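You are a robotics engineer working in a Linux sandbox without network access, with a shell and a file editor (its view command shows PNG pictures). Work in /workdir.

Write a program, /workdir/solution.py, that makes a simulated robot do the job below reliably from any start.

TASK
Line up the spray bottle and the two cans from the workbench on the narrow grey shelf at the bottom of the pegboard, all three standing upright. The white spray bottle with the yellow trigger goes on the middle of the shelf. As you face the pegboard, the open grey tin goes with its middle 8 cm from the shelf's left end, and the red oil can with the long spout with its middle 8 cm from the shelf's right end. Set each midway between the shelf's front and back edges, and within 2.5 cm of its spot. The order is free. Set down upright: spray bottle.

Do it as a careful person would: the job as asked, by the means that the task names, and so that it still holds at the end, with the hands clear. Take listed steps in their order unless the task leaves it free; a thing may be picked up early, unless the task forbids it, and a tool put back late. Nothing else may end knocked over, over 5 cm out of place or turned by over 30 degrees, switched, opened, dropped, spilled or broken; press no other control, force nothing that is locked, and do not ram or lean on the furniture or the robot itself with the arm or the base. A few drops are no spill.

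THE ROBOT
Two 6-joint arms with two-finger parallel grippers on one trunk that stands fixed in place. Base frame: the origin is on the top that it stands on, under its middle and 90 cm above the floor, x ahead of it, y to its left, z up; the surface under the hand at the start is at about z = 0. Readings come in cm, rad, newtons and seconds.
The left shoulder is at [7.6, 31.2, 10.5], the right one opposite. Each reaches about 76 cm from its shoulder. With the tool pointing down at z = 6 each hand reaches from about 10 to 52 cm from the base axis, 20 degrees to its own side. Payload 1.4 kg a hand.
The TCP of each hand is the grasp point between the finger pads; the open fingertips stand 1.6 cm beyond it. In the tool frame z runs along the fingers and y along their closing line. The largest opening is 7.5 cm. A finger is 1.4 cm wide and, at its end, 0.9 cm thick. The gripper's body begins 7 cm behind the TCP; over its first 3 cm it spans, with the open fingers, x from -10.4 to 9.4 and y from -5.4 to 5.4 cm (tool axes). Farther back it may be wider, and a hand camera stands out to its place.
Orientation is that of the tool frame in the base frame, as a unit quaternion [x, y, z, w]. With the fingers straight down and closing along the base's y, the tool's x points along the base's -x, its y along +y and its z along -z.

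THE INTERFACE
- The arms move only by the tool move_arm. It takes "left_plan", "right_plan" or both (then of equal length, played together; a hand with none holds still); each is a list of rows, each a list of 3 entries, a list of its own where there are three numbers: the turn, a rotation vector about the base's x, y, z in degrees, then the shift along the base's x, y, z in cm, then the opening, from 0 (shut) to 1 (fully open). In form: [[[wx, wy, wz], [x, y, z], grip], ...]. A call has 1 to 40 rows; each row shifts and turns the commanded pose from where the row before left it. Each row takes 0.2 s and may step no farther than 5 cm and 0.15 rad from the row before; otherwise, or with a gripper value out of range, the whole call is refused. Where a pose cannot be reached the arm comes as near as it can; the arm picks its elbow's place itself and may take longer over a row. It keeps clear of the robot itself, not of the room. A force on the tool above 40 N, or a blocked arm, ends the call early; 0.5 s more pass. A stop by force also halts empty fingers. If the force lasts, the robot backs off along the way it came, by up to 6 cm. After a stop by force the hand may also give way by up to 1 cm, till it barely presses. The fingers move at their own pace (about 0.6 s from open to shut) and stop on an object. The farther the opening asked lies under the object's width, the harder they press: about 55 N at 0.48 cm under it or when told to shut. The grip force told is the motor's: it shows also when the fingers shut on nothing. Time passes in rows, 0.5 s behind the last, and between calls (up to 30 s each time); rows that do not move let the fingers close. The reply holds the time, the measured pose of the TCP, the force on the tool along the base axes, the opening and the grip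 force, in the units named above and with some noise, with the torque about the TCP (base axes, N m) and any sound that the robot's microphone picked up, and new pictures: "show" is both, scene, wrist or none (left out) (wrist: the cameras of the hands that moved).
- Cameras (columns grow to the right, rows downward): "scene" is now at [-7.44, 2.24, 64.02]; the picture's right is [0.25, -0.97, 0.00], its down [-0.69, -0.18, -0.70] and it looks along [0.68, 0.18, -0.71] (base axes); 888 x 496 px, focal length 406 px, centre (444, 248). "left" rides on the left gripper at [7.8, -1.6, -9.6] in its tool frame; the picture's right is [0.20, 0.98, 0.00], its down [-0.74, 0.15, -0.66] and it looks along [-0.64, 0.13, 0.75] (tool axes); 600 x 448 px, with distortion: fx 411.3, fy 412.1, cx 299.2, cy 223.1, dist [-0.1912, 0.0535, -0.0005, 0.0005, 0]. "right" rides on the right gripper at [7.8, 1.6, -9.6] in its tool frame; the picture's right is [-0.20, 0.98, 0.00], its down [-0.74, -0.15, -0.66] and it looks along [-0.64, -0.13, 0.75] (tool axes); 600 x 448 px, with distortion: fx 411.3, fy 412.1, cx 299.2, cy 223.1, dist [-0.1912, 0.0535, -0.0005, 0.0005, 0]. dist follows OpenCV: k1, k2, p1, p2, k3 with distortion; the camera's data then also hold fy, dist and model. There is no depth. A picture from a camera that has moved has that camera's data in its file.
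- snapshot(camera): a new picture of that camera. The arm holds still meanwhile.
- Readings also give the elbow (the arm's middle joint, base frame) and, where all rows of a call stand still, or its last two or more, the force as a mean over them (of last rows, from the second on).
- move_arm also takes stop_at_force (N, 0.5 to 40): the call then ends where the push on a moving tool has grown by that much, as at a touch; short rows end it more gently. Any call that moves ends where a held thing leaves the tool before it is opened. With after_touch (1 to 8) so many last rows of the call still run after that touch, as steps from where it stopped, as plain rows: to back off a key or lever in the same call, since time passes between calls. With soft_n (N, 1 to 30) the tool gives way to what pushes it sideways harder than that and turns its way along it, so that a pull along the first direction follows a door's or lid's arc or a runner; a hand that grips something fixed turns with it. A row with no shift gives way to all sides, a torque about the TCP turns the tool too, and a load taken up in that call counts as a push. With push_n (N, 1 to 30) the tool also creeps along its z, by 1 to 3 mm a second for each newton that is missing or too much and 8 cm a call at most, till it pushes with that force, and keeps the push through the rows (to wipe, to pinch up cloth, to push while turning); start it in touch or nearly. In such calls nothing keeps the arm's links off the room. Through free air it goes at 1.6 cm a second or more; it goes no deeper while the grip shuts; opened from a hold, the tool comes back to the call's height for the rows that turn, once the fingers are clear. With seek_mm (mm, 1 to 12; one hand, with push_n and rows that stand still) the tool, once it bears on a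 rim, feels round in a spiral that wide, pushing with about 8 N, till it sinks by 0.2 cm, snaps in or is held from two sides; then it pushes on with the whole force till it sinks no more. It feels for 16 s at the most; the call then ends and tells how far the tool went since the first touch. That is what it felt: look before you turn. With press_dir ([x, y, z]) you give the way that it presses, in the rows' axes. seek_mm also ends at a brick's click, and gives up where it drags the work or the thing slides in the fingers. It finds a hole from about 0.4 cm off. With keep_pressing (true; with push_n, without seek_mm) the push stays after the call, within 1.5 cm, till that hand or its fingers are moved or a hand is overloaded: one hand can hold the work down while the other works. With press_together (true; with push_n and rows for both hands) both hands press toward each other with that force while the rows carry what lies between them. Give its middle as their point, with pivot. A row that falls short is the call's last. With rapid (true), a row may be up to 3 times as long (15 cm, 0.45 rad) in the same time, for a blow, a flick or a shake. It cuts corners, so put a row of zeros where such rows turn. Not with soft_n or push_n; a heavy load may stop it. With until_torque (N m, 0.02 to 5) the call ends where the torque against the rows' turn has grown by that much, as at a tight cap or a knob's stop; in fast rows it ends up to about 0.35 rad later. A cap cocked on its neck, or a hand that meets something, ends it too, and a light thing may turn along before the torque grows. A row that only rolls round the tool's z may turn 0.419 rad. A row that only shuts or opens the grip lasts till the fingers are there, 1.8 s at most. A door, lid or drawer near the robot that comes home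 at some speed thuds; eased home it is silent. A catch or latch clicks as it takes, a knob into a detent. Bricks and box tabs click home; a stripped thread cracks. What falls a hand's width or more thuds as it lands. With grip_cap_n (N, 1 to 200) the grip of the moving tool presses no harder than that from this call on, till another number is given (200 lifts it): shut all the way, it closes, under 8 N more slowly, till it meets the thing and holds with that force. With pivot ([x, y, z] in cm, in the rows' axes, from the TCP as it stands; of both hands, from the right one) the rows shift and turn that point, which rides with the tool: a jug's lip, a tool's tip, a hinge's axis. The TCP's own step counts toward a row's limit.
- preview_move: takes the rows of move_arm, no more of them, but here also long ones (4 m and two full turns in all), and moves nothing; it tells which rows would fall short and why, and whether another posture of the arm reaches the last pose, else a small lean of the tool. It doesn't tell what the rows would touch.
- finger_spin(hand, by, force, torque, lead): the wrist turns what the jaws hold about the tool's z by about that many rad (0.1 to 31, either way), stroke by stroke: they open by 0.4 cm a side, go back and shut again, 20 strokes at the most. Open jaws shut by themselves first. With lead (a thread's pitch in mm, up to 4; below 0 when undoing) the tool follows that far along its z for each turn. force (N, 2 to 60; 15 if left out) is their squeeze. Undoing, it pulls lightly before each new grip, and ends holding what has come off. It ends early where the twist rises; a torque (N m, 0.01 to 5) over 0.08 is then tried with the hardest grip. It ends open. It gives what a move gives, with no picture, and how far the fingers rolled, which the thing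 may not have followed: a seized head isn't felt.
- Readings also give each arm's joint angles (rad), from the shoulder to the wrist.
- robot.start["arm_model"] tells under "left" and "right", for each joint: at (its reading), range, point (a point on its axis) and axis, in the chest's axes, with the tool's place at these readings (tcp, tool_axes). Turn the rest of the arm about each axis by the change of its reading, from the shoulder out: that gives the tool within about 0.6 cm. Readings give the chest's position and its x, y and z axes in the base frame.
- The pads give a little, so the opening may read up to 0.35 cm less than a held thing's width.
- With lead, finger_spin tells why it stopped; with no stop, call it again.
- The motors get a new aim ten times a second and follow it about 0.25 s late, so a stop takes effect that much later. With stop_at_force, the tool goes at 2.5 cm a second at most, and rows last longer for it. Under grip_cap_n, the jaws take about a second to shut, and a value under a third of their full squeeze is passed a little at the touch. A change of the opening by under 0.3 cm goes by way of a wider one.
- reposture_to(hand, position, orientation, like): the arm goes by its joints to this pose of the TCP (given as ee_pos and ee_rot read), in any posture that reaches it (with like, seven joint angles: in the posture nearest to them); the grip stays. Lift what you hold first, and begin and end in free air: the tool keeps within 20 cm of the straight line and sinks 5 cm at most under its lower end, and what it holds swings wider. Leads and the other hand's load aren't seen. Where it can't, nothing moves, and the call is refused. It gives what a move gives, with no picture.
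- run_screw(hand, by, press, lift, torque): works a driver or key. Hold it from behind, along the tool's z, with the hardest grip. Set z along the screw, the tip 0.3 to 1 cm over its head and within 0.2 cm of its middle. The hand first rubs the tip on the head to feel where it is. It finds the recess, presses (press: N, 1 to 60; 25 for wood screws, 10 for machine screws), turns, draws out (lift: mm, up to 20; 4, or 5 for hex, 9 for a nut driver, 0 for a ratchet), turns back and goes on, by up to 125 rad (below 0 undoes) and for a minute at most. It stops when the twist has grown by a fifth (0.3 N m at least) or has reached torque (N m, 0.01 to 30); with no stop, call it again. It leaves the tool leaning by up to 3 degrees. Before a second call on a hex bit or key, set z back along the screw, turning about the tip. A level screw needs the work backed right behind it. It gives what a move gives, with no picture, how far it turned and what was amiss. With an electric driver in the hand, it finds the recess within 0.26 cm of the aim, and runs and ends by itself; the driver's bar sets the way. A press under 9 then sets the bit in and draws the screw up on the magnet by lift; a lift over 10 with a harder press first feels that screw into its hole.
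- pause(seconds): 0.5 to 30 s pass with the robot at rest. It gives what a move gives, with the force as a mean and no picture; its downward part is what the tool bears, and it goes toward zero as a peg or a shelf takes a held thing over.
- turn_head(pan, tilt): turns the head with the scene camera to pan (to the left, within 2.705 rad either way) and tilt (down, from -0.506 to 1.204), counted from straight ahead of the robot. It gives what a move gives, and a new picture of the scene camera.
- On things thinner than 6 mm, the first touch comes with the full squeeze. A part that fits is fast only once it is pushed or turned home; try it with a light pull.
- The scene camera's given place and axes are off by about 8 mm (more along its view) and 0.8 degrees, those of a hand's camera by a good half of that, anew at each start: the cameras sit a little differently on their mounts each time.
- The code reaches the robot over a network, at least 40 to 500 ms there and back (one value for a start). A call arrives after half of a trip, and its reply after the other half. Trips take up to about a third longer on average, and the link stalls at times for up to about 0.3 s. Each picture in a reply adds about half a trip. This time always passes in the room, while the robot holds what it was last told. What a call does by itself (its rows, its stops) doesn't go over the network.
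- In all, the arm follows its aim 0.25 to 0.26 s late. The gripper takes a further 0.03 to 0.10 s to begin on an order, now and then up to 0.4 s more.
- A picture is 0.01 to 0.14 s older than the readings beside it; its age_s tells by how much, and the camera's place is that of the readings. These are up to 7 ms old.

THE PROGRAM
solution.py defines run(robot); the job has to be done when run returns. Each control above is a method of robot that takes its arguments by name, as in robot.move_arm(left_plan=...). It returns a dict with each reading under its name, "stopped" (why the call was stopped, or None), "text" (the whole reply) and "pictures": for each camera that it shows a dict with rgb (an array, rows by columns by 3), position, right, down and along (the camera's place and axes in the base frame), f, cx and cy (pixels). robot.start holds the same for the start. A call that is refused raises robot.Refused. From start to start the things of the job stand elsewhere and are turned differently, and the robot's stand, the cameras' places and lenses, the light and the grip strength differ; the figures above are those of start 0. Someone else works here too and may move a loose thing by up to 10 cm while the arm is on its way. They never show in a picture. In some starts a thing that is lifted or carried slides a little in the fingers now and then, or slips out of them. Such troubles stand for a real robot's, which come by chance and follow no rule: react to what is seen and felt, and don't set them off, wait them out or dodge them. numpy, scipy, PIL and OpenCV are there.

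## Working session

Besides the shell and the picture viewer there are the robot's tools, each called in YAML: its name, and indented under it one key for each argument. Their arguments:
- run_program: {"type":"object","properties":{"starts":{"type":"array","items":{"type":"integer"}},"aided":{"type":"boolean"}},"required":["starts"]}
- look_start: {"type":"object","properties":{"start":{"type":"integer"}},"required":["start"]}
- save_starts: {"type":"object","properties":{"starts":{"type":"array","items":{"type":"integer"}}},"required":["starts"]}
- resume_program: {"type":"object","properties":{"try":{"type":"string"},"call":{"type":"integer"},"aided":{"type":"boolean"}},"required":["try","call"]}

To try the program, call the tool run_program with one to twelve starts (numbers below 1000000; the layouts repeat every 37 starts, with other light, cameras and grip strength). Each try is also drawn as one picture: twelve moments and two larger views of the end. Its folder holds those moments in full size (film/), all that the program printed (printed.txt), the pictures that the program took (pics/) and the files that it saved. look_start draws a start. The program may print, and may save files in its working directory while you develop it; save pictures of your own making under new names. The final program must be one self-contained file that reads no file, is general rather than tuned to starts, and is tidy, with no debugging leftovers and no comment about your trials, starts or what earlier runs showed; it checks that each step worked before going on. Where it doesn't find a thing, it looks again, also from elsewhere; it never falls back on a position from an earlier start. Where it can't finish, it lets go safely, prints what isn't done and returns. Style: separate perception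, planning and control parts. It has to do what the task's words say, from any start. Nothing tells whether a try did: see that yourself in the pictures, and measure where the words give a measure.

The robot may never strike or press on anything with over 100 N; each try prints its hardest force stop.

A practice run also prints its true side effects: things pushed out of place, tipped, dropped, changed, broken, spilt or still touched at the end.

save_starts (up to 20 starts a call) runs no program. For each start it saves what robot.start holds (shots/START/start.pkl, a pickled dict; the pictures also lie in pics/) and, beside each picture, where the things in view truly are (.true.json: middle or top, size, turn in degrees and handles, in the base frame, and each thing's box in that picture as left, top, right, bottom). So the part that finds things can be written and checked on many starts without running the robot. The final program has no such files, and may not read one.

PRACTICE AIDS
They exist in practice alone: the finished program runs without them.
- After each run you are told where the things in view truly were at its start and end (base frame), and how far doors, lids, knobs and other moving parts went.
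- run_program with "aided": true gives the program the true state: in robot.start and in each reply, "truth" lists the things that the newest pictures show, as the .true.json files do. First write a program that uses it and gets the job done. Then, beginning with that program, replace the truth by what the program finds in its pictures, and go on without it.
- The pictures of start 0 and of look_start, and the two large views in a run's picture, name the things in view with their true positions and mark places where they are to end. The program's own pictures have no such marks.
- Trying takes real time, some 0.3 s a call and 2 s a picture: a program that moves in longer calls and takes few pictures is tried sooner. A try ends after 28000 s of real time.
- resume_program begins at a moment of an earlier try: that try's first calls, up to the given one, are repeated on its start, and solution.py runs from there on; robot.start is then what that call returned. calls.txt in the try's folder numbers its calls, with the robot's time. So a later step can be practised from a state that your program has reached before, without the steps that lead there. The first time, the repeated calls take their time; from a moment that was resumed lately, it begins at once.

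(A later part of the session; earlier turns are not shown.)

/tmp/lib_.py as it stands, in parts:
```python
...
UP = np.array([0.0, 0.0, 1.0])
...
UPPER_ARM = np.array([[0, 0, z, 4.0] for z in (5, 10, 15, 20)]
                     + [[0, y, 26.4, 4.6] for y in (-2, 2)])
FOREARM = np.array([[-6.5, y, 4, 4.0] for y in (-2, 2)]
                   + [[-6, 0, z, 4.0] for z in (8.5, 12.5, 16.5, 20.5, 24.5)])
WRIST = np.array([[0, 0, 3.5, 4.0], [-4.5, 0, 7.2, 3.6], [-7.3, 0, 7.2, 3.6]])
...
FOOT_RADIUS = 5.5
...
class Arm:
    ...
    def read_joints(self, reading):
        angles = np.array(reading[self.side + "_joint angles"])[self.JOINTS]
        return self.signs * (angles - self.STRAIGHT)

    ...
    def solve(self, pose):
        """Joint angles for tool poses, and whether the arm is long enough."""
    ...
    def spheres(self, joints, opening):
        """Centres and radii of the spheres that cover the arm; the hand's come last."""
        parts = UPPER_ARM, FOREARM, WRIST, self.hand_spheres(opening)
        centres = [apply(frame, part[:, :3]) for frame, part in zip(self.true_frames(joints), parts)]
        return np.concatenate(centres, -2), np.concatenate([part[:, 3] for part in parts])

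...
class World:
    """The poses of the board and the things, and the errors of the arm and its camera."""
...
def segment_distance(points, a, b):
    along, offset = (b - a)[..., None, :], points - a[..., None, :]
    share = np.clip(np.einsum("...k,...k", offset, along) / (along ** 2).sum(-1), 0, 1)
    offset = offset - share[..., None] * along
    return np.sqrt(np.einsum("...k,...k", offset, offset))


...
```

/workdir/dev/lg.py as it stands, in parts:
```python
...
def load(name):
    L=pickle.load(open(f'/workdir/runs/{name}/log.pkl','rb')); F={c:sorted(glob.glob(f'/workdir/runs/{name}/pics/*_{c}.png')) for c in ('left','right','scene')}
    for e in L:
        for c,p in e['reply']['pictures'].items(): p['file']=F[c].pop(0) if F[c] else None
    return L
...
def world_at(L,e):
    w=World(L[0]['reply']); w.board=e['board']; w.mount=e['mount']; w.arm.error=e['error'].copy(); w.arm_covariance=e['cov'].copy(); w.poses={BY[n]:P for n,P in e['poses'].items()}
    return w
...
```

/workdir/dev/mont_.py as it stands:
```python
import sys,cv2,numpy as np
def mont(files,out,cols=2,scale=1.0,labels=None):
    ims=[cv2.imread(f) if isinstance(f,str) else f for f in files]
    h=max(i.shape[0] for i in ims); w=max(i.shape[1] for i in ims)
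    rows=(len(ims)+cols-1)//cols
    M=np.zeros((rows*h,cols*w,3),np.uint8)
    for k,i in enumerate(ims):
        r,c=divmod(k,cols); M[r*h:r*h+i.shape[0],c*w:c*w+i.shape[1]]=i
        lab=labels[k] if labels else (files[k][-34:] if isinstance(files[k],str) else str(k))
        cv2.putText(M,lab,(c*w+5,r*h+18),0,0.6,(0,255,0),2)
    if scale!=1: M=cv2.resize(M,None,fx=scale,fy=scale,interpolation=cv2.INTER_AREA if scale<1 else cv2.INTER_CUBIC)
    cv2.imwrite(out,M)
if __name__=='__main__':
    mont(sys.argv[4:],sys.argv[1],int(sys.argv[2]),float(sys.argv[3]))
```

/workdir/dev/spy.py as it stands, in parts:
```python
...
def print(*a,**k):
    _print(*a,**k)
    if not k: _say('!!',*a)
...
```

```bash
cd /workdir/dev; cat p8.py; cat lg.py; ls ../runs/020_start12; grep -n "pick" ../runs/020_start12/log.txt | cut -c1-200 | tail -50
```

```text
from lg import *
L=load('020_start12')
for e in L:
    if e['n'] in (59,64,69,74,79,84,88,93,98):
        w=world_at(L,e); a=w.arm; r=e['reply']; q=a.read_joints(r); qc=a.solve(e['command'])[0]; T=w.tool(r)
        c,rad=a.spheres(q,4.4); sp=Space(w,4.4,BOTTLE); hand=len(UPPER_ARM)+len(FOREARM)+len(WRIST)
        print(e['n'],np.degrees(q).round(),np.degrees(qc-q).round(1),np.degrees(e['lead']).round(1),'clear %.1f'%sp.clearance(T[None])[0],'own %.1f'%sp.own_body(c[None,hand:],rad[hand:],c[None,:len(UPPER_ARM)])[0],'guard %.1f'%(segment_distance(apply(T[None],GUARDED),a.foot,a.foot+GUARD_HEIGHT*UP).min()-GUARD_RADIUS))
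print(np.degrees(a.limits))
from w import *
from mont_ import mont
np.set_printoptions(suppress=True,precision=2,linewidth=200)
D=np.array([1,1,1,57.3,57.3,57.3]); BY={t.name:t for t in THINGS}; TN={x:n for n,x in NAMES.items()}
def load(name):
    L=pickle.load(open(f'/workdir/runs/{name}/log.pkl','rb')); F={c:sorted(glob.glob(f'/workdir/runs/{name}/pics/*_{c}.png')) for c in ('left','right','scene')}
    for e in L:
        for c,p in e['reply']['pictures'].items(): p['file']=F[c].pop(0) if F[c] else None
    return L
def reading(name,e):
    r=dict(e['reply']); r['pictures']={c:dict(p,rgb=cv2.imread(p['file'])[...,::-1]) for c,p in r['pictures'].items()}
    return r
def world_at(L,e):
    w=World(L[0]['reply']); w.board=e['board']; w.mount=e['mount']; w.arm.error=e['error'].copy(); w.arm_covariance=e['cov'].copy(); w.poses={BY[n]:P for n,P in e['poses'].items()}
    return w
def show(v,gamma=0.7): return np.ascontiguousarray((255*(v.rgb/255)**gamma).astype(np.uint8)[...,::-1])
def dots(im,px,c=(0,255,0),r=1):
    for q in px:
        if np.abs(q).max()<5000: cv2.circle(im,tuple(q.round().astype(int).tolist()),r,c,-1)
def co(P):
    c=tool_coords(P); c[3:]=np.degrees(c[3:]); return c.round(1)
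calls.txt
film
film.png
log.pkl
log.txt
pics
printed.txt
solution.py
95:58 t136 advance/pick/travel rows 3  [23.  51.  25.5 60.3  5.6 49. ] w 4.39 lead [ 1.5 -0.8  2.6 -1.9  0.6 -3. ] F [2. 0. 2.] 
96:59 t137 advance/pick/travel rows 3  [23.  50.9 25.3 60.1  5.5 49.1] w 4.39 lead [ 1.6 -0.8  2.7 -1.9  0.8 -3. ] F [1. 1. 2.] 
97:60 t138 advance/pick/travel/watch/look rows 1 both [23.  50.9 25.3 60.1  5.5 49.1] w 4.39 lead [ 1.6 -0.8  2.7 -1.9  0.8 -3. ] F [2. 1. 1.] 
99:61 t141 advance/pick/travel rows 10  [21.8 51.9 18.1 86.7  3.8 55.9] w 4.39 lead [ 1.6 -0.8  2.7 -1.9  0.8 -3. ] F [-1. -1. -3.] 
100:62 t143 advance/pick/travel rows 3  [21.8 51.9 18.1 86.7  4.  56.1] w 4.39 lead [ 1.5 -0.6  2.3 -1.3  0.7 -3. ] F [-2. -1. -2.] 
101:63 t144 advance/pick/travel rows 3  [21.7 51.8 18.1 86.7  4.  56.2] w 4.39 lead [ 1.4 -0.6  2.1 -1.1  0.6 -3. ] F [ 0.  1. -2.] 
102:64 t145 advance/pick/travel rows 3  [21.7 51.8 18.3 86.6  4.3 56.5] w 4.39 lead [ 1.3 -0.5  2.  -1.   0.5 -3. ] F [-2. -1. -2.] 
103:65 t146 advance/pick/travel/watch/look rows 1 both [21.7 51.8 18.3 86.6  4.3 56.3] w 4.39 lead [ 1.3 -0.5  2.  -1.   0.5 -3. ] F [-2. -2. -2.] 
105:66 t150 advance/pick/travel rows 10  [ 20.1  49.6  14.3 112.7   1.6  74.6] w 4.39 lead [ 1.3 -0.5  2.  -1.   0.5 -3. ] F [0. 1. 2.] 
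106:67 t151 advance/pick/travel rows 3  [ 20.1  49.4  14.1 113.    1.9  75. ] w 4.39 lead [ 1.1 -0.4  2.4 -1.2  0.8 -3. ] F [-2. -2. -1.] 
107:68 t152 advance/pick/travel rows 3  [ 20.2  49.4  14.1 112.7   1.9  75.1] w 4.39 lead [ 1.  -0.5  2.5 -1.5  1.  -3. ] F [-1. -2. -2.] 
108:69 t154 advance/pick/travel rows 3  [ 20.2  49.3  14.1 112.8   1.5  75.4] w 4.39 lead [ 1.1 -0.7  2.8 -1.8  1.  -3. ] F [2. 1. 2.] 
109:70 t155 advance/pick/travel/watch/look rows 1 both [ 20.2  49.3  14.1 112.8   1.5  75.4] w 4.39 lead [ 1.1 -0.7  2.8 -1.8  1.  -3. ] F [2. 2. 0.] 
111:71 t158 advance/pick/travel rows 10  [ 22.5  41.8  13.6 128.5  -1.   93.9] w 4.39 lead [ 1.1 -0.7  2.8 -1.8  1.  -3. ] F [1. 2. 2.] 
112:72 t160 advance/pick/travel rows 3  [ 22.5  41.6  13.6 128.5  -1.   93.9] w 4.39 lead [ 0.8 -1.   3.  -1.8  1.1 -3. ] F [1. 1. 2.] 
113:73 t161 advance/pick/travel rows 3  [ 22.5  41.6  13.5 128.5  -1.   93.9] w 4.39 lead [ 0.8 -1.   3.  -1.7  1.1 -3. ] F [2. 1. 1.] 
114:74 t162 advance/pick/travel rows 3  [ 22.5  41.6  13.5 128.5  -1.   93.9] w 4.39 lead [ 0.9 -1.   3.  -1.7  1.2 -3. ] F [1. 1. 2.] 
115:75 t163 advance/pick/travel/watch/look rows 1 both [ 22.5  41.6  13.5 128.6  -0.9  94. ] w 4.39 lead [ 0.9 -1.   3.  -1.7  1.2 -3. ] F [1. 1. 0.] 
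117:76 t167 advance/pick/travel rows 9  [ 19.8  34.7  11.7 140.8  -2.5 106.6] w 4.39 lead [ 0.9 -1.   3.  -1.7  1.2 -3. ] F [-0.  1.  2.] 
118:77 t168 advance/pick/travel rows 3  [ 19.7  34.8  11.6 140.6  -2.4 106.5] w 4.39 lead [ 0.9 -1.   3.  -1.3  1.1 -3. ] F [ 0. -1.  0.] 
119:78 t169 advance/pick/travel rows 3  [ 19.7  34.6  11.6 140.2  -1.9 106.6] w 4.39 lead [ 0.7 -1.   2.9 -1.1  1.1 -3. ] F [-1. -0. -2.] 
120:79 t171 advance/pick/travel rows 3  [ 19.7  34.6  11.7 140.4  -2.1 106.7] w 4.39 lead [ 0.7 -1.2  2.9 -1.2  0.9 -3. ] F [-1. -0. -1.] 
121:80 t172 advance/pick/watch/look rows 1 both [ 19.7  34.6  11.7 140.4  -2.1 106.7] w 4.39 lead [ 0.7 -1.2  2.9 -1.2  0.9 -3. ] F [-0.  0. -1.] 
125:81 t175 advance/pick rows 8  [ 20.   34.3  12.  141.4  -2.7 108. ] w 4.39 lead [ 0.7 -1.2  2.9 -1.2  0.9 -3. ] F [2. 1. 1.] 
126:82 t177 advance/pick rows 3  [ 20.   34.1  11.9 141.1  -2.6 108. ] w 4.39 lead [ 0.2 -1.3  3.  -1.3  0.8 -3. ] F [1. 1. 2.] 
127:83 t178 advance/pick rows 3  [ 20.1  34.1  11.9 141.1  -2.5 108. ] w 4.39 lead [ 0.2 -1.3  3.  -1.5  0.7 -3. ] F [-1. -0.  0.] 
128:84 t179 advance/pick rows 3  [ 20.1  34.1  11.9 141.1  -2.5 108. ] w 4.39 lead [ 0.2 -1.3  3.  -1.6  0.6 -3. ] F [-2. -0. -0.] 
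129:85 t182 advance/pick rows 10  [ 20.7  33.6   9.2 140.8  -2.4 107.9] w 4.39 lead [ 0.2 -1.3  3.  -1.6  0.6 -3. ] F [-1.  2.  2.] 
130:86 t183 advance/pick rows 3  [ 20.8  33.8   9.2 141.2  -3.3 108. ] w 4.39 lead [ 0.3 -1.4  3.  -2.1  0.6 -3. ] F [1. 0. 0.] 
131:87 t185 advance/pick rows 3  [ 20.8  33.9   9.1 141.4  -3.1 107.9] w 4.39 lead [ 0.2 -1.   3.  -2.1  0.6 -3. ] F [ 0. -1.  1.] 
132:88 t186 advance/pick rows 3  [ 20.8  33.7   9.  140.9  -2.5 107.9] w 4.39 lead [-0.1 -0.9  3.  -2.1  0.5 -3. ] F [-1.  0. -2.] 
133:89 t187 advance/pick rows 1 wrist [ 20.8  33.7   9.  140.9  -2.5 107.9] w 4.39 lead [-0.1 -0.9  3.  -2.1  0.5 -3. ] F [-2. -0. -1.] 
136:90 t189 advance/pick rows 10  [ 21.   33.5   8.2 140.6  -2.6 107.7] w 4.39 lead [-0.1 -0.9  3.  -2.1  0.5 -3. ] F [1. 0. 1.] 
137:91 t190 advance/pick rows 3  [ 21.   33.5   8.2 140.7  -2.6 107.8] w 4.39 lead [-3.  -0.5  3.  -3.  -0.4 -3. ] F [ 1. -1.  0.] 
138:92 t191 advance/pick rows 3  [ 21.   33.5   8.2 140.7  -2.6 107.8] w 4.39 lead [-3.  -0.   3.  -3.  -1.4 -3. ] F [0. 1. 1.] 
139:93 t192 advance/pick rows 3  [ 21.   33.5   8.2 140.7  -2.6 107.8] w 4.39 lead [-3.   0.4  3.  -3.  -2.4 -3. ] F [-0.  1.  2.] 
140:94 t193 advance/pick rows 1 wrist [ 21.   33.5   8.2 140.7  -2.6 107.8] w 4.39 lead [-3.   0.4  3.  -3.  -2.4 -3. ] F [0. 0. 1.] 
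143:95 t194 advance/pick rows 10  [ 21.   33.5   8.2 140.7  -2.6 107.8] w 4.39 lead [-3.   0.4  3.  -3.  -2.4 -3. ] F [0. 0. 1.] 
144:96 t195 advance/pick rows 3  [ 21.   33.5   8.2 140.7  -2.6 107.8] w 4.39 lead [-3.   0.7  3.  -3.  -3.  -3. ] F [0. 1. 0.] 
145:97 t196 advance/pick rows 3  [ 21.   33.5   8.2 140.7  -2.6 107.8] w 4.39 lead [-3.  1.  3. -3. -3. -3.] F [ 1. -0.  1.] 
146:98 t197 advance/pick rows 3  [ 21.   33.5   8.2 140.7  -2.6 107.8] w 4.39 lead [-3.   1.2  3.  -3.  -3.  -3. ] F [ 0.  1. -0.] 
147:99 t198 advance/pick rows 1 wrist [ 21.   33.5   8.2 140.7  -2.6 107.8] w 4.39 lead [-3.   1.2  3.  -3.  -3.  -3. ] F [ 1. -0. -0.] 
150:100 t200 advance/pick rows 10  [ 21.   33.5   8.2 140.7  -2.6 107.8] w 4.39 lead [-3.   1.2  3.  -3.  -3.  -3. ] F [0. 1. 1.] 
151:101 t200 advance/pick rows 3  [ 21.   33.5   8.2 140.7  -2.6 107.8] w 4.39 lead [-3.   1.5  3.  -3.  -3.  -3. ] F [0. 0. 0.] 
152:102 t201 advance/pick rows 3  [ 21.   33.5   8.2 140.7  -2.6 107.8] w 4.39 lead [-3.   1.8  3.  -3.  -3.  -3. ] F [0. 1. 0.] 
153:103 t202 advance/pick rows 3  [ 21.   33.5   8.2 140.7  -2.6 107.8] w 4.39 lead [-3.   2.1  3.  -3.  -3.  -3. ] F [0. 0. 0.] 
154:104 t203 advance/pick rows 1 wrist [ 21.   33.5   8.2 140.7  -2.6 107.8] w 4.39 lead [-3.   2.1  3.  -3.  -3.  -3. ] F [ 1.  0. -0.] 
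157:105 t205 advance/pick rows 2  [ 21.2  33.6   8.3 141.5  -2.8 107.7] w 1.69 lead [-3.   2.1  3.  -3.  -3.  -3. ] F [-0.  1.  0.] 
158:106 t206 advance/pick rows 1 wrist [ 21.2  33.6   8.3 141.5  -2.8 107.7] w 1.68 lead [-3.   2.1  3.  -3.  -3.  -3. ] F [ 0. -0. -0.] 
161:107 t208 advance/pick rows 5  [ 21.1  33.7   8.4 141.3  -3.  107.3] w 1.67 lead [0. 0. 0. 0. 0. 0.] F [-1. -1. -5.] 
```

```bash
cd /workdir; cat parts/20_see.py parts/22_fit.py
```

```text
# =============================================================================
# Perception
# =============================================================================

DIRECTIONS = unit(np.array([d for d in itertools.product((-1, 0, 1), repeat=3) if any(d)], float))


def camera_pose(picture):
    axes = np.array([picture["right"], picture["down"], picture["along"]], float).T
    return rigid(Rotation.from_matrix(axes), picture["position"])


def sample(image, pixels):
    """Interpolated values of an image at an array of pixels."""
    flat = pixels.reshape(-1, 2).astype(np.float32)
    padded = np.resize(flat, (len(flat) // 1024 + 1, 1024, 2))
    values = cv2.remap(image, padded, None, cv2.INTER_LINEAR, borderMode=cv2.BORDER_REPLICATE)
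    return values.reshape((-1,) + image.shape[2:])[:len(flat)].reshape(pixels.shape[:-1] + image.shape[2:])


class View:
    """A picture with the pose of its camera and a mask of what the robot leaves free."""

    def __init__(self, picture, pose):
        self.pose = pose
        self.rgb = np.asarray(picture["rgb"], np.float32)
        self.focal = np.array([picture["f"], picture.get("fy", picture["f"])], float)
        self.centre = np.array([picture["cx"], picture["cy"]], float)
        self.distortion = np.array(picture.get("dist", [0] * 5), float)
        self.free = np.zeros(self.rgb.shape[:2], np.float32)
        self.free[2:-2, 2:-2] = 1
        self.shade = np.log(cv2.GaussianBlur(self.rgb.mean(2), (0, 0), 0.7) + 8)

    def project(self, points, pose=None):
        local = apply(inverse(self.pose if pose is None else pose), points)
        depth = np.maximum(local[..., 2], 0.2 * np.hypot(local[..., 0], local[..., 1]) + 1e-6)
        x, y = local[..., 0] / depth, local[..., 1] / depth
        if self.distortion.any():
            k1, k2, p1, p2, k3 = self.distortion
            r2 = x * x + y * y
            gain = 1 + r2 * (k1 + r2 * (k2 + r2 * k3)) + 2 * p1 * y + 2 * p2 * x
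            x, y = x * gain + p2 * r2, y * gain + p1 * r2
        return np.stack([x, y], -1) * self.focal + self.centre

    def rays(self, pixels):
        """Directions through the pixels, in the camera's frame."""
        flat = cv2.undistortPointsIter(((pixels - self.centre) / self.focal).reshape(-1, 1, 2), np.eye(3),
                                       self.distortion, None, None, (cv2.TERM_CRITERIA_COUNT, 20, 0))
        return np.c_[flat[:, 0], np.ones(len(flat))]

    def hide(self, centres, radii, free=None):
        """Take the hull of some spheres out of the free mask, or out of a copy of it."""
        points = (centres[:, None] + np.reshape(radii, (-1, 1, 1)) * DIRECTIONS).reshape(-1, 3)
        local = apply(inverse(self.pose), points)
        pixels = self.project(points[local[:, 2] > 0.45 * np.hypot(local[:, 0], local[:, 1])])
        if len(pixels):
            hull = cv2.convexHull(np.rint(pixels).astype(np.int32))
            cv2.fillConvexPoly(self.free if free is None else free, hull, 0)

    def shows(self, pixels):
        return sample(self.free, pixels) > 0.99


# ---- The pegboard's holes ------------------------------------------------------

def on_board(flat):
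    return np.insert(np.asarray(flat, float), 0, 0, axis=-1)


def hit_board(rays, camera):
    """Where rays of a camera, posed in the board frame, meet the board's face."""
    rays = rays @ camera[:3, :3].T
    return camera[1:3, 3] - rays[:, 1:] * camera[0, 3] / rays[:, :1]


def find_holes(view, camera, half_width):
    """Pixels and places of the dark dots on the picture, flattened onto the board's face."""
    scale = 6.0
    places = np.stack(np.meshgrid(np.arange(-half_width, half_width, 1 / scale), np.arange(10, 82, 1 / scale)), -1)
    pixels = view.project(on_board(places), camera)
    shade = sample(view.shade, pixels)
    smooth = cv2.GaussianBlur(shade, (0, 0), 1.5)
    rows, columns = np.nonzero(((smooth == cv2.erode(smooth, np.ones((7, 7)))) & view.shows(pixels))[7:-7, 7:-7])
    rows, columns = rows[:, None] + 7, columns[:, None] + 7
    angles = np.linspace(0, 2 * np.pi, 12, endpoint=False)
    around = rows + np.rint(6.5 * np.sin(angles)).astype(int), columns + np.rint(6.5 * np.cos(angles)).astype(int)
    ring = smooth[around]
    dot = ((ring.min(1) - smooth[rows, columns][:, 0] > 0.04) & (np.ptp(ring, axis=1) < 0.2)
           & view.shows(pixels[around]).all(1))
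    down, across = np.mgrid[-4:5, -4:5].reshape(2, -1)
    patch = rows[dot] + down, columns[dot] + across
    weights = np.clip(np.median(ring[dot], axis=1, keepdims=True) - shade[patch] - 0.02, 1e-6, None)
    return (weights[..., None] * places[patch]).sum(1) / weights.sum(1, keepdims=True)


def number_holes(places):
    """The largest patch of dots that lie a pitch apart: their indices, and columns and rows."""
    tree, links = cKDTree(places), [[] for _ in places]
    for step in np.eye(2, dtype=int):
        misses, others = tree.query(places + HOLE_PITCH * step)
        for k in np.flatnonzero(misses < 0.7):
            links[k].append((others[k], step))
            links[others[k]].append((k, -step))
    left, best = set(range(len(places))), {}
    while len(left) > len(best):
        queue = [left.pop()]
        patch = {queue[0]: np.zeros(2, int)}
        for k in queue:
            for other, step in links[k]:
                if other not in patch:
                    patch[other] = patch[k] + step
                    queue.append(other)
        left -= set(patch)
        best = max(best, patch, key=len)
    return list(best), np.array(list(best.values()))


def hole_place(columns, rows):
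    return FIRST_HOLE + HOLE_PITCH * np.stack([columns, rows], -1)


def probe_holes(view, camera, columns, rows):
    """How clearly a dark dot shows at places of the grid, from 0 to 1, and whether they are in sight."""
    probes = np.array([[0, 0], [0.9, 0], [-0.9, 0], [0, 0.9], [0, -0.9]])
    pixels = view.project(on_board(hole_place(columns, rows)[..., None, :] + probes), camera)
    shade = sample(view.shade, pixels)
    depth = np.sort(shade[..., 1:] - shade[..., :1], axis=-1)[..., 1]
    return np.clip(depth / 0.12, 0, 1), view.shows(pixels).all(-1)


def edge_evidence(view, camera, offsets):
    """Log odds that the board's outline fits the picture if the camera is shifted by whole holes."""
    across, up = reach = np.abs(offsets).max(0)
    dots, seen = probe_holes(view, camera, *np.mgrid[-across:HOLE_COLUMNS + across, -up:HOLE_ROWS + up])
    votes = seen * (3 * dots - 1.2)
    return np.array([votes[column:column + HOLE_COLUMNS, row:row + HOLE_ROWS].sum()
                     for column, row in reach - offsets])


def register(view, camera, doubt):
    """Correct a camera's pose in the board frame by the holes that it sees.

    Doubt is how far off it may be along the board, in y and z.  Gives the pose
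    and its information matrix, or None if too few holes show.
    """
    places = find_holes(view, camera, 45 + 2 * doubt[0])
    if len(places) < 10:
        return None
    used, numbers = number_holes(places)
    if len(used) < 8 or np.ptp(numbers, axis=0).min() < 1:
        return None
    rays = view.rays(view.project(on_board(places), camera))
    numbers = numbers + np.rint(np.median((places[used] - FIRST_HOLE) / HOLE_PITCH - numbers, axis=0))
    step, leeway = np.zeros(6), np.array([10, 10, 10, 0.1, 0.1, 0.1])

    def misfit(step):
        misses = hit_board(rays[used], nudge(camera, step)) - FIRST_HOLE - HOLE_PITCH * numbers
        return np.r_[misses.ravel() / 0.07, step / leeway]

    for _ in range(3):
        fit = least_squares(misfit, step, loss="soft_l1", x_scale=leeway)
        step = fit.x
        counted = (hit_board(rays, nudge(camera, step)) - FIRST_HOLE) / HOLE_PITCH
        used = np.flatnonzero(HOLE_PITCH * np.linalg.norm(counted - np.rint(counted), axis=1) < 0.3)
        numbers = np.rint(counted[used])
    if len(used) < max(8, 0.5 * len(places)):
        return None
    reach = np.ceil(3 * np.asarray(doubt) / HOLE_PITCH + np.abs(step[1:3]) / HOLE_PITCH).astype(int)
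    offsets = np.mgrid[-reach[0]:reach[0] + 1, -reach[1]:reach[1] + 1].reshape(2, -1).T
    surprise = 0.5 * (((step[1:3] + HOLE_PITCH * offsets) / doubt) ** 2).sum(1)
    best = offsets[np.argmax(edge_evidence(view, nudge(camera, step), offsets) - surprise)]
    step[1:3] += HOLE_PITCH * best
    return nudge(camera, step), fit.jac.T @ fit.jac, len(used)


# ---- Outlines ------------------------------------------------------------------

COLOURS = ("red", "yellow", "white", "grey", "hollow", "steel", "dark")
Outline = namedtuple("Outline", "points normals depths colours weights length")
Fit = namedtuple("Fit", "pose quality seen")
NO_FIT = Fit(np.eye(4), 0.0, 0.0)


def ramp(values, zero, one):
    return np.clip((values - zero) / (one - zero), 0, 1)


def board_white(view, camera):
    """The colour of the board beside the holes that show, for a camera posed in the board frame."""
    columns, rows = np.mgrid[1:HOLE_COLUMNS - 2, 5:HOLE_ROWS - 2]
    dots, seen = probe_holes(view, camera, columns, rows)
    pixels = view.project(on_board(hole_place(columns + 0.5, rows + 0.5)), camera)
    values = sample(view.rgb, pixels)[seen & (dots > 0.7) & view.shows(pixels)]
    values = values[values.max(1) < 254]
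    if len(values) < 30:
        return None
    bright = values.mean(1)
    return np.median(values[bright >= np.percentile(bright, 40)], axis=0)


def colour_likeness(rgb, white, leeway):
    """How much each pixel looks like each of the COLOURS, from 0 to 1, with some leeway for the light."""
    red, green, blue = np.moveaxis(np.log((rgb + 8) / (white + 8)), -1, 0)
    light, warm, yellow = (red + green + blue) / 3, red - green, green - blue
    tint = np.abs(warm + yellow - 0.03) - 0.15 * leeway
    neutral, dim = ramp(tint, 0.24, 0.12), ramp(light - leeway, -0.05, -0.35)
    return np.stack([ramp(warm - yellow + 0.2 * leeway, 0.1, 0.4), ramp(yellow - warm + 0.3 * leeway, 0.2, 0.5),
                     neutral * ramp(light + leeway, -0.9, -0.4), neutral * dim * ramp(light, -1.9, -1.4),
                     neutral * dim, ramp(tint, 0.4, 0.2), ramp(light, -0.5, -0.9)], -1)


def outline(parts, pose, view, count=120):
    """Points of a shape, in its own frame, that lie on the borders of its colours in a view."""
    eye = apply(inverse(pose), view.pose[:3, 3])[0]
    parts = [part for part in parts if len(part.rings) > 1 or part.rings[0, 0, 2] < eye[2]]
    parts.sort(key=lambda part: -np.linalg.norm(part.rings.mean((0, 1)) - eye))
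    corners = [part.rings.reshape(-1, 3) for part in parts]
    ahead = unit(sum(unit(points - eye).mean(0) for points in corners))
    right = unit(np.cross(ahead, [0.01, 0.02, 1]))
    axes = np.c_[right, np.cross(ahead, right), ahead]

    def flatten(points):
        local = (points - eye) @ axes
        return (local[:, :2] / np.maximum(local[:, 2:], 0.2 * np.linalg.norm(local, axis=1, keepdims=True))
                ).astype(np.float32)

    # Paint the parts from back to front, as seen by a camera that faces the shape.
    rims = [points[cv2.convexHull(flatten(points), returnPoints=False)[:, 0]] for points in corners]
    hulls = [flatten(rim) for rim in rims]
    low, zoom = np.vstack(hulls).min(0), 480 / np.ptp(np.vstack(hulls), axis=0).max()
    canvas = np.full((500, 500), -1, np.int8)
    for part, hull in zip(parts, hulls):
        cv2.fillConvexPoly(canvas, np.rint(((hull - low) * zoom + 10) * 8).astype(np.int32),
                           COLOURS.index(part.colour), shift=3)
    spacing = sum(cv2.arcLength(hull, True) for hull in hulls) / (6 * count)
    rows = []
    for part, rim, hull in zip(parts, rims, hulls):
        sides, colour = np.roll(hull, -1, axis=0) - hull, COLOURS.index(part.colour)
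        way = np.r_[0, np.cumsum(np.linalg.norm(sides, axis=1))]
        stops = np.arange(min(spacing, way[-1]) / 2, way[-1], spacing)
        side = np.searchsorted(way, stops) - 1
        along = (np.roll(rim, -1, axis=0) - rim)[side]
        points = rim[side] + ((stops - way[side]) / np.diff(way)[side])[:, None] * along
        spots, outward = (flatten(points) - low) * zoom + 10, unit(sides[side][:, ::-1] * [1, -1])
        inside, outside = (canvas[tuple(np.rint(spots + step * outward).astype(int).clip(0, 499).T[::-1])]
                           for step in (-1.0, 3.0))
        depth = view.focal[0] * min(cv2.minAreaRect(hull)[1]) / 2
        rows.append(np.c_[points, along, np.tile([depth, colour], (len(points), 1))]
                    [(inside == colour) & (outside != colour)])
    rows = np.vstack(rows)

    # Keep an even sample of those in and around the picture.
    pixels = view.project(apply(pose, rows[:, :3]))
    near = np.flatnonzero((np.abs(pixels - view.centre) < view.centre + 40).all(1))
    kept = near[::max(1, len(near) // count)] if len(near) else np.arange(1)
    weights = np.where(rows[:, 7] < 2, 2.0, 1.0)
    share = weights[near].sum() / weights.sum()
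    rows, pixels, weights = rows[kept], pixels[kept], weights[kept]
    along = view.project(apply(pose, rows[:, :3] + 0.01 * rows[:, 3:6])) - pixels
    return Outline(rows[:, :3], unit(along[:, ::-1] * [1, -1]), rows[:, 6], rows[:, 7].astype(int),
                   share * weights / weights.sum(), len(near) * spacing * view.focal[0])


class Gauge:
    """Measures how well outlines lie on the edges of one view."""

    def __init__(self, view, white, leeway=0.0):
        self.view, self.white, self.leeway = view, white.astype(np.float32), leeway
        self.free, self.levels = view.free, {}

    def without(self, hulls):
        """A gauge that is blind behind the hulls of some sets of points."""
        gauge = copy.copy(self)
        gauge.free = self.free.copy()
        for points in hulls:
            self.view.hide(points, 0.25, gauge.free)
        return gauge

    def level(self, blur):
        if blur not in self.levels:
            rgb = cv2.GaussianBlur(self.view.rgb, (0, 0), 0.5 * blur)
            self.levels[blur] = rgb, colour_likeness(rgb, self.white, self.leeway)
        return self.levels[blur]

    def edges(self, shape, pixels, blur, gap):
        """Contrast across the outline at the pixels, and how well the colour inside it suits."""
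        rgb, likeness = self.level(blur)
        step = np.minimum(gap, np.maximum(shape.depths, 0.6))[:, None] * shape.normals
        inside, outside = sample(rgb, pixels - step), sample(rgb, pixels + gap * shape.normals)
        change = inside - outside
        grey = change.mean(-1, keepdims=True)
        contrast = np.linalg.norm(grey + 2.5 * (change - grey), axis=-1) / self.white.mean()
        deeper = pixels - np.minimum(blur + 1.0, shape.depths)[:, None] * shape.normals
        spots = np.rint(deeper).astype(int).clip(0, np.array(rgb.shape[1::-1]) - 1)
        return contrast, likeness[spots[..., 1], spots[..., 0], shape.colours]

    def shows(self, pixels):
        return sample(self.free, pixels) > 0.99

    def support(self, shape, poses, blur):
        """For each pose: the outline's weighted agreement with the picture, and the weight in sight."""
        pixels = self.view.project(apply(poses, shape.points))
        contrast, suits = self.edges(shape, pixels, blur, blur)
        seen = self.shows(pixels) * shape.weights
        return (seen * suits * contrast ** 2 / (contrast ** 2 + 0.012)).sum(-1), seen.sum(-1)

    def matches(self, shape, pose, reach):
        """The best edge within reach of each outline point: its pixel and how far to trust it."""
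        offsets = np.arange(-reach, reach + 0.01, 0.5)
        pixels = self.view.project(apply(pose, shape.points))
        contrast, suits = self.edges(shape, pixels + offsets[:, None, None] * shape.normals, 1.2, 0.8)
        strength = contrast * (suits + 0.05)
        peak = np.argmax(strength * np.exp(-0.5 * (offsets[:, None] / reach) ** 2), axis=0)
        near = np.abs(offsets[:, None] - offsets[peak]) <= 1.0
        mass = near * contrast ** 3 + 1e-9
        found = pixels + ((offsets[:, None] * mass).sum(0) / mass.sum(0))[:, None] * shape.normals
        best = strength[peak, np.arange(len(peak))]
        return found, self.shows(pixels) * self.shows(found) * best ** 2 / (best ** 2 + 0.005)


def merit(support, seen):
    return support - 0.4 * seen


def worth(fit):
    return merit(fit.quality * fit.seen, fit.seen)


def vary(anchor, steps):
    """Rigid motions by steps that are given in the anchor's frame."""
    motion = shift(steps[..., :3])
    motion[..., :3, :3] = Rotation.from_rotvec(steps[..., 3:]).as_matrix()
    return anchor @ motion @ inverse(anchor)


def judge(parts, pose, gauges):
    """How well a shape at a pose agrees with the views, and how much of it they show."""
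    support, seen = np.sum([gauge.support(outline(parts, pose, gauge.view), pose, 1.6)
                            for gauge in gauges], axis=0)
    return Fit(pose, support / max(seen, 1e-6), seen)


def fit_shape(parts, guess, gauges, spread, anchor=None):
    """Fit a shape whose pose is known to within a spread, given in the anchor's frame."""
    anchor, spread = guess if anchor is None else anchor, np.asarray(spread, float)
    rng = np.random.default_rng(0)
    free = np.flatnonzero(spread)
    basis = np.diag(spread)[free]

    def posed(values):
        return vary(anchor, values @ basis) @ guess

    # First close in by trying poses, on pictures that are blurred less and less.
    mean, scatter = np.zeros(len(free)), 1.4 * np.eye(len(free))
    for count in (1200, 500, 400, 300, 300):
        trials = mean + rng.normal(size=(count, len(free))) @ scatter
        poses, scores = posed(trials), -0.004 * (trials ** 2).sum(1)
        for gauge in gauges:
            shape = outline(parts, posed(mean), gauge.view, 70)
            sway = gauge.view.project(apply(poses[:40], shape.points)).std(0).mean()
            scores += merit(*gauge.support(shape, poses, next(b for b in (8, 5, 3, 1.6) if b < max(sway / 3, 2))))
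        best = trials[np.argsort(-scores)[:12]]
        mean = np.average(best, axis=0, weights=np.arange(12, 0, -1) ** 2)
        scatter = np.linalg.cholesky(np.cov(best.T).reshape(scatter.shape) + 0.06 * scatter.T @ scatter).T

    # Then pull the outline onto the nearest edges.
    for reach in (4.0, 3.0, 2.5, 2.0):
        poses = posed(mean + 0.01 * np.vstack([np.zeros(len(free)), np.eye(len(free))]))
        slopes, misses, trusts = [], [], []
        for gauge in gauges:
            shape = outline(parts, poses[0], gauge.view, 240)
            found, trust = gauge.matches(shape, poses[0], reach)
            off = ((found - gauge.view.project(apply(poses, shape.points))) * shape.normals).sum(-1)
            slopes.append((off[0] - off[1:]).T / 0.01)
            misses.append(off[0])
            # Errors of the model are shared by many points, so a view's weight is limited.
            trusts.append(trust * min(0.25, 8.0 / (trust.sum() + 1e-6)))
        slopes, misses, trusts = np.vstack(slopes), np.concatenate(misses), np.concatenate(trusts)
        step = np.zeros(len(free))
        for _ in range(5):
            weights = trusts / (1 + ((misses - slopes @ step) / (0.4 * reach)) ** 2)
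            step = np.linalg.solve(slopes.T * weights @ slopes + np.eye(len(free)),
                                   slopes.T * weights @ misses - mean)
        mean = mean + step
    return judge(parts, posed(mean), gauges)


def best_turn(parts, pose, gauges):
    """The pose turned about its upright axis so that the most of the parts' outline lies on edges."""
    def evidence(pose):
        shapes = [outline(parts, pose, gauge.view, 60) for gauge in gauges]
        return sum(np.sqrt(shape.length) * merit(*gauge.support(shape, pose, 1.6))
                   for gauge, shape in zip(gauges, shapes))

    return max(pose @ turn(2, deg(np.arange(0, 360, 6))), key=evidence)


def likely_places(parts, stances, places, gauge, count, blur=3):
    """Of all stances at all places, a few distinct poses that suit a view best."""
    tiles = np.unique(np.floor(places[:, :2] / 15), axis=0, return_inverse=True)[1].ravel()
    poses, scores = [], []
    for tile in range(tiles.max() + 1):
        here = places[tiles == tile]
        for stance in stances:
            shape = outline(parts, shift(here.mean(0)) @ stance, gauge.view, 50)
            trials = shift(here) @ stance
            score = merit(*gauge.support(shape, trials, blur))
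            poses.append(trials[np.argsort(-score)[:5]])
            scores.append(-np.sort(-score)[:5])
    poses = np.concatenate(poses)[np.argsort(-np.concatenate(scores))]
    chosen = []
    while len(poses) and len(chosen) < count:
        chosen.append(poses[0])
        poses = poses[(distance(poses, poses[0]) > 3) | (np.abs(poses[:, 2, :3] - poses[0, 2, :3]).max(1) > 0.5)]
    return chosen
```

```bash
cd /workdir/dev; OMP_NUM_THREADS=1 python p8.py; sed -n 86,94p ../runs/020_start12/calls.txt | cut -c1-300; cat > /tmp/a.py <<'E'
from lg import *
import sys
for name in ['020_start12','020_start1','020_start8','020_start10','020_start19','020_start27']:
    L=load(name); out=[]
    for e in L[1:]:
        if e['call']!='move_arm' or 'command' not in e: continue
        w=world_at(L,e) if e['board'] is not None else None
        if w is None: continue
        a=w.arm; q=a.read_joints(e['reply']); qc=a.solve(e['command'])[0]
        if e['rows']==1: out.append('%d:%.0f/%.1f'%(e['n'],np.degrees(q[5]),np.degrees(qc-q)[5]))
    print(name,*out[:40])
E
PYTHONPATH=. OMP_NUM_THREADS=1 python /tmp/a.py
```

```text
59 [ 37. -19.  97.  66. -21. -15.] [ 1.5 -0.5  2.1 -1.5  0.8 -7.4] [ 1.6 -0.8  2.7 -1.9  0.8 -3. ] clear 5.5 own 12.3 guard 14.7
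64 [ 39. -12. 104.  68. -29. -42.] [ 1.4 -0.8  2.4 -1.5  0.5 -7.6] [ 1.3 -0.5  2.  -1.   0.5 -3. ] clear 5.5 own 14.0 guard 14.3
69 [ 48.  -6. 105.  78. -17. -65.] [ 0.9 -0.4  2.4 -1.5  0.7 -7.8] [ 1.1 -0.7  2.8 -1.8  1.  -3. ] clear 5.5 own 13.8 guard 14.9
74 [ 45. -14. 114.  82.   1. -84.] [ 0.8 -1.   3.  -1.7  1.2 -7.8] [ 0.9 -1.   3.  -1.7  1.2 -3. ] clear 3.8 own 11.0 guard 15.5
79 [ 49. -34. 134.  81.  13. -92.] [ 0.6 -1.2  2.9 -1.2  0.9 -7.7] [ 0.7 -1.2  2.9 -1.2  0.9 -3. ] clear 2.7 own 2.6 guard 12.1
84 [ 48. -36. 135.  81.  15. -94.] [ 0.  -1.2  3.  -1.6  0.6 -8.3] [ 0.2 -1.3  3.  -1.6  0.6 -3. ] clear 2.4 own 2.4 guard 12.6
88 [ 44. -35. 141.  73.  14. -98.] [ 0.2 -1.5  3.1 -2.   0.5 -8.6] [-0.1 -0.9  3.  -2.1  0.5 -3. ] clear 1.9 own 1.9 guard 12.4
93 [  42.  -36.  143.   71.   14. -100.] [ 0.  -0.  -0.1  0.   0.1 -0.1] [-3.   0.4  3.  -3.  -2.4 -3. ] clear 1.7 own 1.7 guard 12.4
98 [  42.  -36.  143.   71.   14. -100.] [ 0.  -0.  -0.   0.   0.1 -0.1] [-3.   1.2  3.  -3.  -3.  -3. ] clear 1.7 own 1.7 guard 12.4
[[-173.  -88.    2.  -88.  -88. -118.]
 [ 148.  118.  175.   88.   88.  118.]]
86 183.2 s move_arm
87 184.6 s move_arm
88 185.9 s move_arm
89 186.8 s move_arm
90 189.0 s move_arm
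91 189.9 s move_arm
92 190.9 s move_arm
93 191.8 s move_arm
94 192.7 s move_armTraceback (most recent call last):
  File "/tmp/a.py", line 1, in <module>
    from lg import *
  File "/workdir/dev/lg.py", line 1, in <module>
    from w import *
  File "/workdir/dev/w.py", line 7, in <module>
    from lib_ import *
  File "/tmp/lib_.py", line 13, in <module>
    import cv2
ModuleNotFoundError: No module named 'cv2'
```

```bash
cd /workdir/dev; echo $PYTHONPATH; cat > p9.py <<'E'
from lg import *
import sys
for d in sorted(glob.glob('/workdir/runs/016_start*')+glob.glob('/workdir/runs/020_start*')+glob.glob('/workdir/runs/015_start*')):
    name=d.split('/')[-1]
    L=pickle.load(open(d+'/log.pkl','rb')); out=[]
    a=World(L[0]['reply']).arm
    for e in L[1:]:
        if e['call']!='move_arm' or 'command' not in e or e['rows']!=1: continue
        q=a.read_joints(e['reply']); qc=a.solve(e['command'])[0]
        if e['weight']==0: out.append(np.r_[np.degrees(qc-q),np.degrees(e['lead'])])
    out=np.abs(np.array(out)); print(name,np.percentile(out[:,:6],90,axis=0).round(1),'sat',(out[:,6:]>2.99).mean(0).round(1))
E
OMP_NUM_THREADS=1 python p9.py
```

```text
015_start1 [0.5 0.4 0.5 0.8 0.7 0.5] sat [0. 0. 0. 0. 0. 0.]
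015_start11 [0.5 0.4 0.4 0.8 0.7 0.5] sat [0. 0. 0. 0. 0. 0.]
015_start15 [0.7 0.5 0.6 0.9 0.7 0.6] sat [0. 0. 0. 0. 0. 0.]
015_start17 [0.3 0.3 0.3 0.6 0.6 0.5] sat [0. 0. 0. 0. 0. 0.]
015_start18 [0.7 0.4 0.7 0.8 1.  0.7] sat [0. 0. 0. 0. 0. 0.]
015_start19 [0.6 0.4 0.5 0.7 0.8 0.6] sat [0. 0. 0. 0. 0. 0.]
015_start2 [0.5 0.4 0.5 0.8 0.6 0.4] sat [0. 0. 0. 0. 0. 0.]
015_start20 [0.6 0.5 0.6 0.8 0.7 0.6] sat [0. 0. 0. 0. 0. 0.]
015_start21 [0.5 0.3 0.3 0.8 0.7 0.6] sat [0. 0. 0. 0. 0. 0.]
015_start4 [0.8 0.6 1.1 0.9 0.9 0.8] sat [0. 0. 0. 0. 0. 0.]
015_start8 [0.9 0.6 0.6 1.2 0.7 0.8] sat [0. 0. 0. 0. 0. 0.]
015_start9 [0.4 0.4 0.2 0.4 0.5 0.5] sat [0. 0. 0. 0. 0. 0.]
016_start15 [0.5 0.3 0.5 0.9 0.6 0.5] sat [0. 0. 0. 0. 0. 0.]
016_start21 [0.4 0.4 0.6 0.9 0.6 0.5] sat [0. 0. 0. 0. 0. 0.]
016_start23 [0.8 0.8 0.9 0.9 0.9 0.4] sat [0. 0. 0. 0. 0. 0.]
016_start24 [0.7 0.6 0.9 1.3 0.8 0.6] sat [0. 0. 0. 0. 0. 0.]
016_start25 [0.3 0.2 0.4 0.8 0.6 0.5] sat [0. 0. 0. 0. 0. 0.]
016_start26 [0.5 0.4 0.5 0.8 0.5 0.5] sat [0. 0. 0. 0. 0. 0.]
016_start27 [0.8 0.8 0.7 0.9 0.9 0.6] sat [0. 0. 0. 0. 0. 0.]
016_start29 [0.7 0.4 0.7 1.  1.  0.6] sat [0. 0. 0. 0. 0. 0.]
016_start30 [0.5 0.5 0.4 1.  0.6 0.8] sat [0. 0. 0. 0. 0. 0.]
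016_start31 [0.6 0.5 0.5 1.  0.6 0.6] sat [0. 0. 0. 0. 0. 0.]
016_start32 [0.9 0.4 0.7 0.9 0.9 0.6] sat [0. 0. 0. 0. 0. 0.]
016_start9 [0.3 0.5 1.1 1.5 0.5 0.5] sat [0. 0. 0. 0. 0. 0.]
020_start1 [0.7 0.5 0.8 1.2 0.5 0.7] sat [0. 0. 0. 0. 0. 0.]
020_start10 [0.7 0.4 0.6 1.  0.7 0.8] sat [0. 0. 0. 0. 0. 0.]
020_start12 [1.2 0.7 2.7 1.5 0.8 7.7] sat [0.1 0.  0.2 0.1 0.1 0.4]
020_start19 [0.7 0.4 0.5 0.8 0.9 0.6] sat [0. 0. 0. 0. 0. 0.]
020_start27 [0.6 0.5 0.5 0.9 0.6 0.6] sat [0. 0. 0. 0. 0. 0.]
020_start8 [0.8 0.5 0.9 1.3 1.1 1. ] sat [0. 0. 0. 0. 0. 0.]
```

```bash
cd /workdir/dev; cat > p9.py <<'E'
from lg import *
import sys
L=pickle.load(open('/workdir/runs/020_start12/log.pkl','rb'))
a=World(L[0]['reply']).arm
for e in L[30:60]:
    if e['call']!='move_arm' or 'command' not in e: continue
    q=a.read_joints(e['reply']); qc=a.solve(e['command'])[0]
    print(e['n'],e['tag'][-25:],e['rows'],np.degrees(q).round(),np.degrees(qc-q).round(1),e['reply']['stopped'])
print(L[40]['reply'].keys())
E
OMP_NUM_THREADS=1 python p9.py; cat tip.py
```

```text
30 advance/deliver/travel 9 [  4. -28. 117.  38.  28.  17.] [ -3.9   1.1  -2.5  -8.3 -20.9 -14.4] None
31 dvance/deliver/watch/look 1 [  4. -28. 117.  38.  28.  17.] [ 0.2 -0.1 -0.1 -4.5  1.6  0.1] None
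32 advance/deliver 6 [  4. -28. 121.  34.  28.  17.] [ 0.   0.3 -4.3 -1.   1.1 -0.1] None
33 advance/deliver 3 [  4. -28. 121.  34.  29.  18.] [-0.  -0.4  0.  -4.2  1.   0. ] None
34 advance/deliver/look 1 [  4. -28. 121.  34.  29.  18.] [-0.1 -0.3 -0.1 -4.4  1.2  0.3] None
35 advance/deliver 5 [  4. -28. 123.  33.  29.  18.] [-0.1 -0.2 -1.8 -2.6  1.3  0. ] None
36 advance/deliver 10 [  4. -29. 124.  32.  29.  17.] [ 0.1  0.2 -0.8 -3.6  1.2  0.5] None
37 advance/deliver/look 1 [  4. -29. 124.  32.  29.  17.] [ 0.   0.2  0.3 -0.2 -0.1  0.2] None
38 advance/deliver/_release 24 [ 56. -58. 168. -45.  82. -25.] [-51.2  29.1 -44.   76.2 -54.   43. ] None
39 advance/deliver/_release 2 [ 56. -57. 168. -46.  83. -26.] [-0.3 -1.3 -0.6  3.4 -0.2  1.8] None
40 deliver/_release/back_out 10 [ 59. -50. 174. -69.  85. -44.] [-3.  -7.3 -6.  23.3 -2.4 17.9] None
41 advance/survey/rise 16 [ 60. -45. 142. -66.  82. -70.] [-0.9 -4.7 32.2 -3.6  2.9 25.9] None
42 advance/survey/travel 11 [ 61. -42. 106.  53.  64.  24.] [  -1.    -1.9   38.1 -131.7   17.7  -99.6] None
43 advance/survey/travel 3 [ 61. -42. 107.  52.  64.  20.] [ 0.1  0.4  0.4  0.6  0.1 -2. ] None
44 /survey/travel/watch/look 1 [ 61. -42. 107.  52.  64.  20.] [ 0.7  0.7  1.8  1.1 -0.  -5.2] None
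45 advance/survey/travel 8 [ 47. -33.  93.  69.  26.  21.] [ 14.6  -8.3  15.6 -15.8  38.2  -6. ] None
46 advance/survey/travel 3 [ 49. -33.  94.  69.  27.  21.] [ 0.7  0.3  1.6 -0.5  0.2 -7.2] None
47 advance/survey/travel 3 [ 49. -33.  94.  68.  27.  21.] [ 1.8  0.2  2.1 -0.7  0.9 -7.1] None
48 advance/survey/travel 3 [ 49. -33.  94.  68.  27.  21.] [ 2.   0.1  2.1 -1.1  1.2 -7.2] None
49 /survey/travel/watch/look 1 [ 49. -33.  94.  68.  27.  21.] [ 2.1  0.2  2.2 -1.3  1.4 -7.2] None
50 advance/survey/travel 9 [ 43. -19.  81.  73.   5.   8.] [  7.6 -13.7  15.8  -6.2  23.6   5.4] None
51 advance/survey/travel 3 [ 43. -20.  81.  73.   4.   8.] [ 1.7 -0.1  2.5 -1.4  0.9 -7.4] None
52 advance/survey/travel 3 [ 43. -20.  81.  73.   4.   8.] [ 1.8 -0.3  2.5 -1.1  0.6 -7.4] None
53 advance/survey/travel 3 [ 43. -20.  81.  73.   4.   8.] [ 1.7 -0.4  2.6 -1.   0.5 -7.4] None
54 advance/survey/look 1 [ 43. -20.  81.  73.   4.   8.] [ 1.7 -0.5  2.7 -1.   0.4 -7.4] None
55 advance/pick 2 [ 43. -19.  80.  74.   4.   8.] [ 2.1 -0.7  3.  -1.4  0.9 -7.2] None
56 advance/pick/travel 10 [ 37. -19.  96.  67. -20. -15.] [  7.3  -1.4 -13.    4.9  24.7  15.8] None
57 advance/pick/travel 3 [ 37. -19.  96.  67. -21. -15.] [ 1.7 -0.7  2.6 -1.3  0.8 -7.5] None
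58 advance/pick/travel 3 [ 37. -19.  96.  67. -21. -15.] [ 1.6 -0.5  2.5 -1.5  0.7 -7.4] None
59 advance/pick/travel 3 [ 37. -19.  97.  66. -21. -15.] [ 1.5 -0.5  2.1 -1.5  0.8 -7.4] None
dict_keys(['stopped', 't', 'left_ee_pos', 'left_ee_rot', 'left_contact_force', 'left_ft_torque', 'left_grip_width', 'left_grasp_force', 'left_joint angles', 'left_elbow', 'left hand out of reach, approached as far as the arm can', 'right_ee_pos', 'right_ee_rot', 'right_contact_force', 'right_ft_torque', 'right_grip_width', 'right_grasp_force', 'right_joint angles', 'right_elbow', "left joints allow a turn about the tool's z of", 'chest position', 'chest axes', 'head pan, tilt', 'truth', 'pictures'])

# ---- dev: lay a thing on its side first
_choose2=choose_transfer; _T={'done':False}
def choose_transfer(w,things):
    if _T.get('forgot'):
        things=[t for t in things if t is _T['th']]
        if not things and _T['th'] in w.poses: raise SystemExit
        return _choose2(w,things)
    _T['done']=True; rng=_T['rng']=np.random.default_rng(int(abs(w.poses[TIN][0,3])*1000)); th=_T['th']=THINGS[rng.choice(WHICH)]
    for _ in range(30):
        st=np.eye(4) if th is BOTTLE else th.lying[rng.integers(len(th.lying))]; sp=bench_spots(w); stops=turned(sp,st,30); stops=stops[rng.permutation(len(stops))[:40]]
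        if th is BOTTLE:
            _T['dir']=rng.choice([90,-90,90,-90,0,180]); ends=stops@turn(2,deg(_T['dir']))
            far=apply(ends,np.array([[26.,0,0],[14,0,0]])); ok=(apply(inverse(w.board),far[:,0])[:,1]<12)&(apply(inverse(w.board),far[:,0])[:,0]<-3)&(np.linalg.norm(far[:,0]-w.arm.foot,axis=1)>11)
            for o in (TIN,OIL_CAN): ok&=np.linalg.norm(far-w.poses[o][:3,3],axis=2).min(1)>13
            stops=stops[ok]
            if not len(stops): continue
        t=Targets(w,th,stops,3*Space(w,0,th).exposure(stops)+rng.uniform(0,40,len(stops))); t.holds=t.holds[::2]; p=t.best_transfer(w.poses[th])
        if p and p.cost<200: break
    _say('== transfer',p.thing.name,'cost %.0f'%p.cost,_co(w.poses[p.thing]@p.grasp),'->',_co(p.target@p.grasp)); return p
_rel=Job.release
def _release(self):
    if _T.get('forgot'): return _rel(self)
    _T['forgot']=True; th=self.transfer.thing
    if th is BOTTLE:
        P=self.world.poses[th]; F=P@turn(2,deg(_T['dir']))@shift([2.3 if _T['dir']%180 else 3.8,0,0]); T=self.hand.pose
        try: self.hand.follow([shift([0,0,.8])@F@turn(1,deg(a))@inverse(F)@T for a in np.linspace(2,26 if _T['dir']%180 else 34,8)],0.8)
        except Mishap: pass
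        self.hand.set_opening(7.5); self.grip=None; self.way_out=self.hand.pose@shift([0,0,-5])
    else: _rel(self)
    self.back_out(); del self.world.poses[th]
Job.release=_release
MOST_MISHAPS=7
_run2=run
def run(robot):
    try: _run2(robot)
    except SystemExit: pass
```

```bash
cd /workdir/dev; cat > p9.py <<'E'
from lg import *
import sys
K='left hand out of reach, approached as far as the arm can'
for d in sorted(glob.glob('/workdir/runs/0[12]*_start*')):
    try: L=pickle.load(open(d+'/log.pkl','rb'))
    except Exception: continue
    a=World(L[0]['reply']).arm; last=-9
    for e in L[1:]:
        if K in e['reply']:
            if e['n']>last+5:
                q=a.read_joints(e['reply']); a.error=0*a.error
                c,rad=a.spheres(q,e['reply']['left_grip_width']); hand=len(UPPER_ARM)+len(FOREARM)+len(WRIST)
                foot=segment_distance(c[hand:],a.foot,a.foot+a.links[0,2]*UP)-FOOT_RADIUS-rad[hand:]
                up=segment_distance(c[hand:],c[0],c[4:6].mean(0))-4.6-rad[hand:]
                print(d.split('/')[-1],e['n'],e['tag'][-20:],np.degrees(q).round(),'foot %.1f %d up %.1f %d'%(foot.min(),foot.argmin(),up.min(),up.argmin()),str(e['reply'][K])[:150])
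            last=e['n']
E
OMP_NUM_THREADS=1 python p9.py
```

```text
016_start30 107 advance/pick [-90. -36. 129.  88. -77. -92.] foot 7.1 19 up 7.9 19 row 4 (row 4: joint 4 at its end (1 is at the shoulder); short by 0.3 cm and 0.0 rad)
019_start19 48 nce/deliver/_release [-51.  25.  53.  87.  13.  38.] foot 27.3 19 up 11.4 19 row 20 (row 20: joint 4 at its end (1 is at the shoulder); short by 0.5 cm and 0.035 rad)
020_start12 38 nce/deliver/_release [ 56. -58. 168. -45.  82. -25.] foot 5.3 19 up 7.9 19 row 22 (row 22: the arm can't take that pose from this posture; short by 0.3 cm and 0.017 rad)
020_start12 90 advance/pick [  42.  -36.  143.   71.   14. -100.] foot 1.4 57 up 2.9 6 row 5 (row 5: the arm would meet the robot's body; short by 0.4 cm and 0.0 rad)
020_start8 35 nce/deliver/_release [-94. -22. 121.  88. -72. -99.] foot 12.3 19 up 10.1 18 row 21 (row 21: joint 4 at its end (1 is at the shoulder); short by 0.7 cm and 0.017 rad)
```

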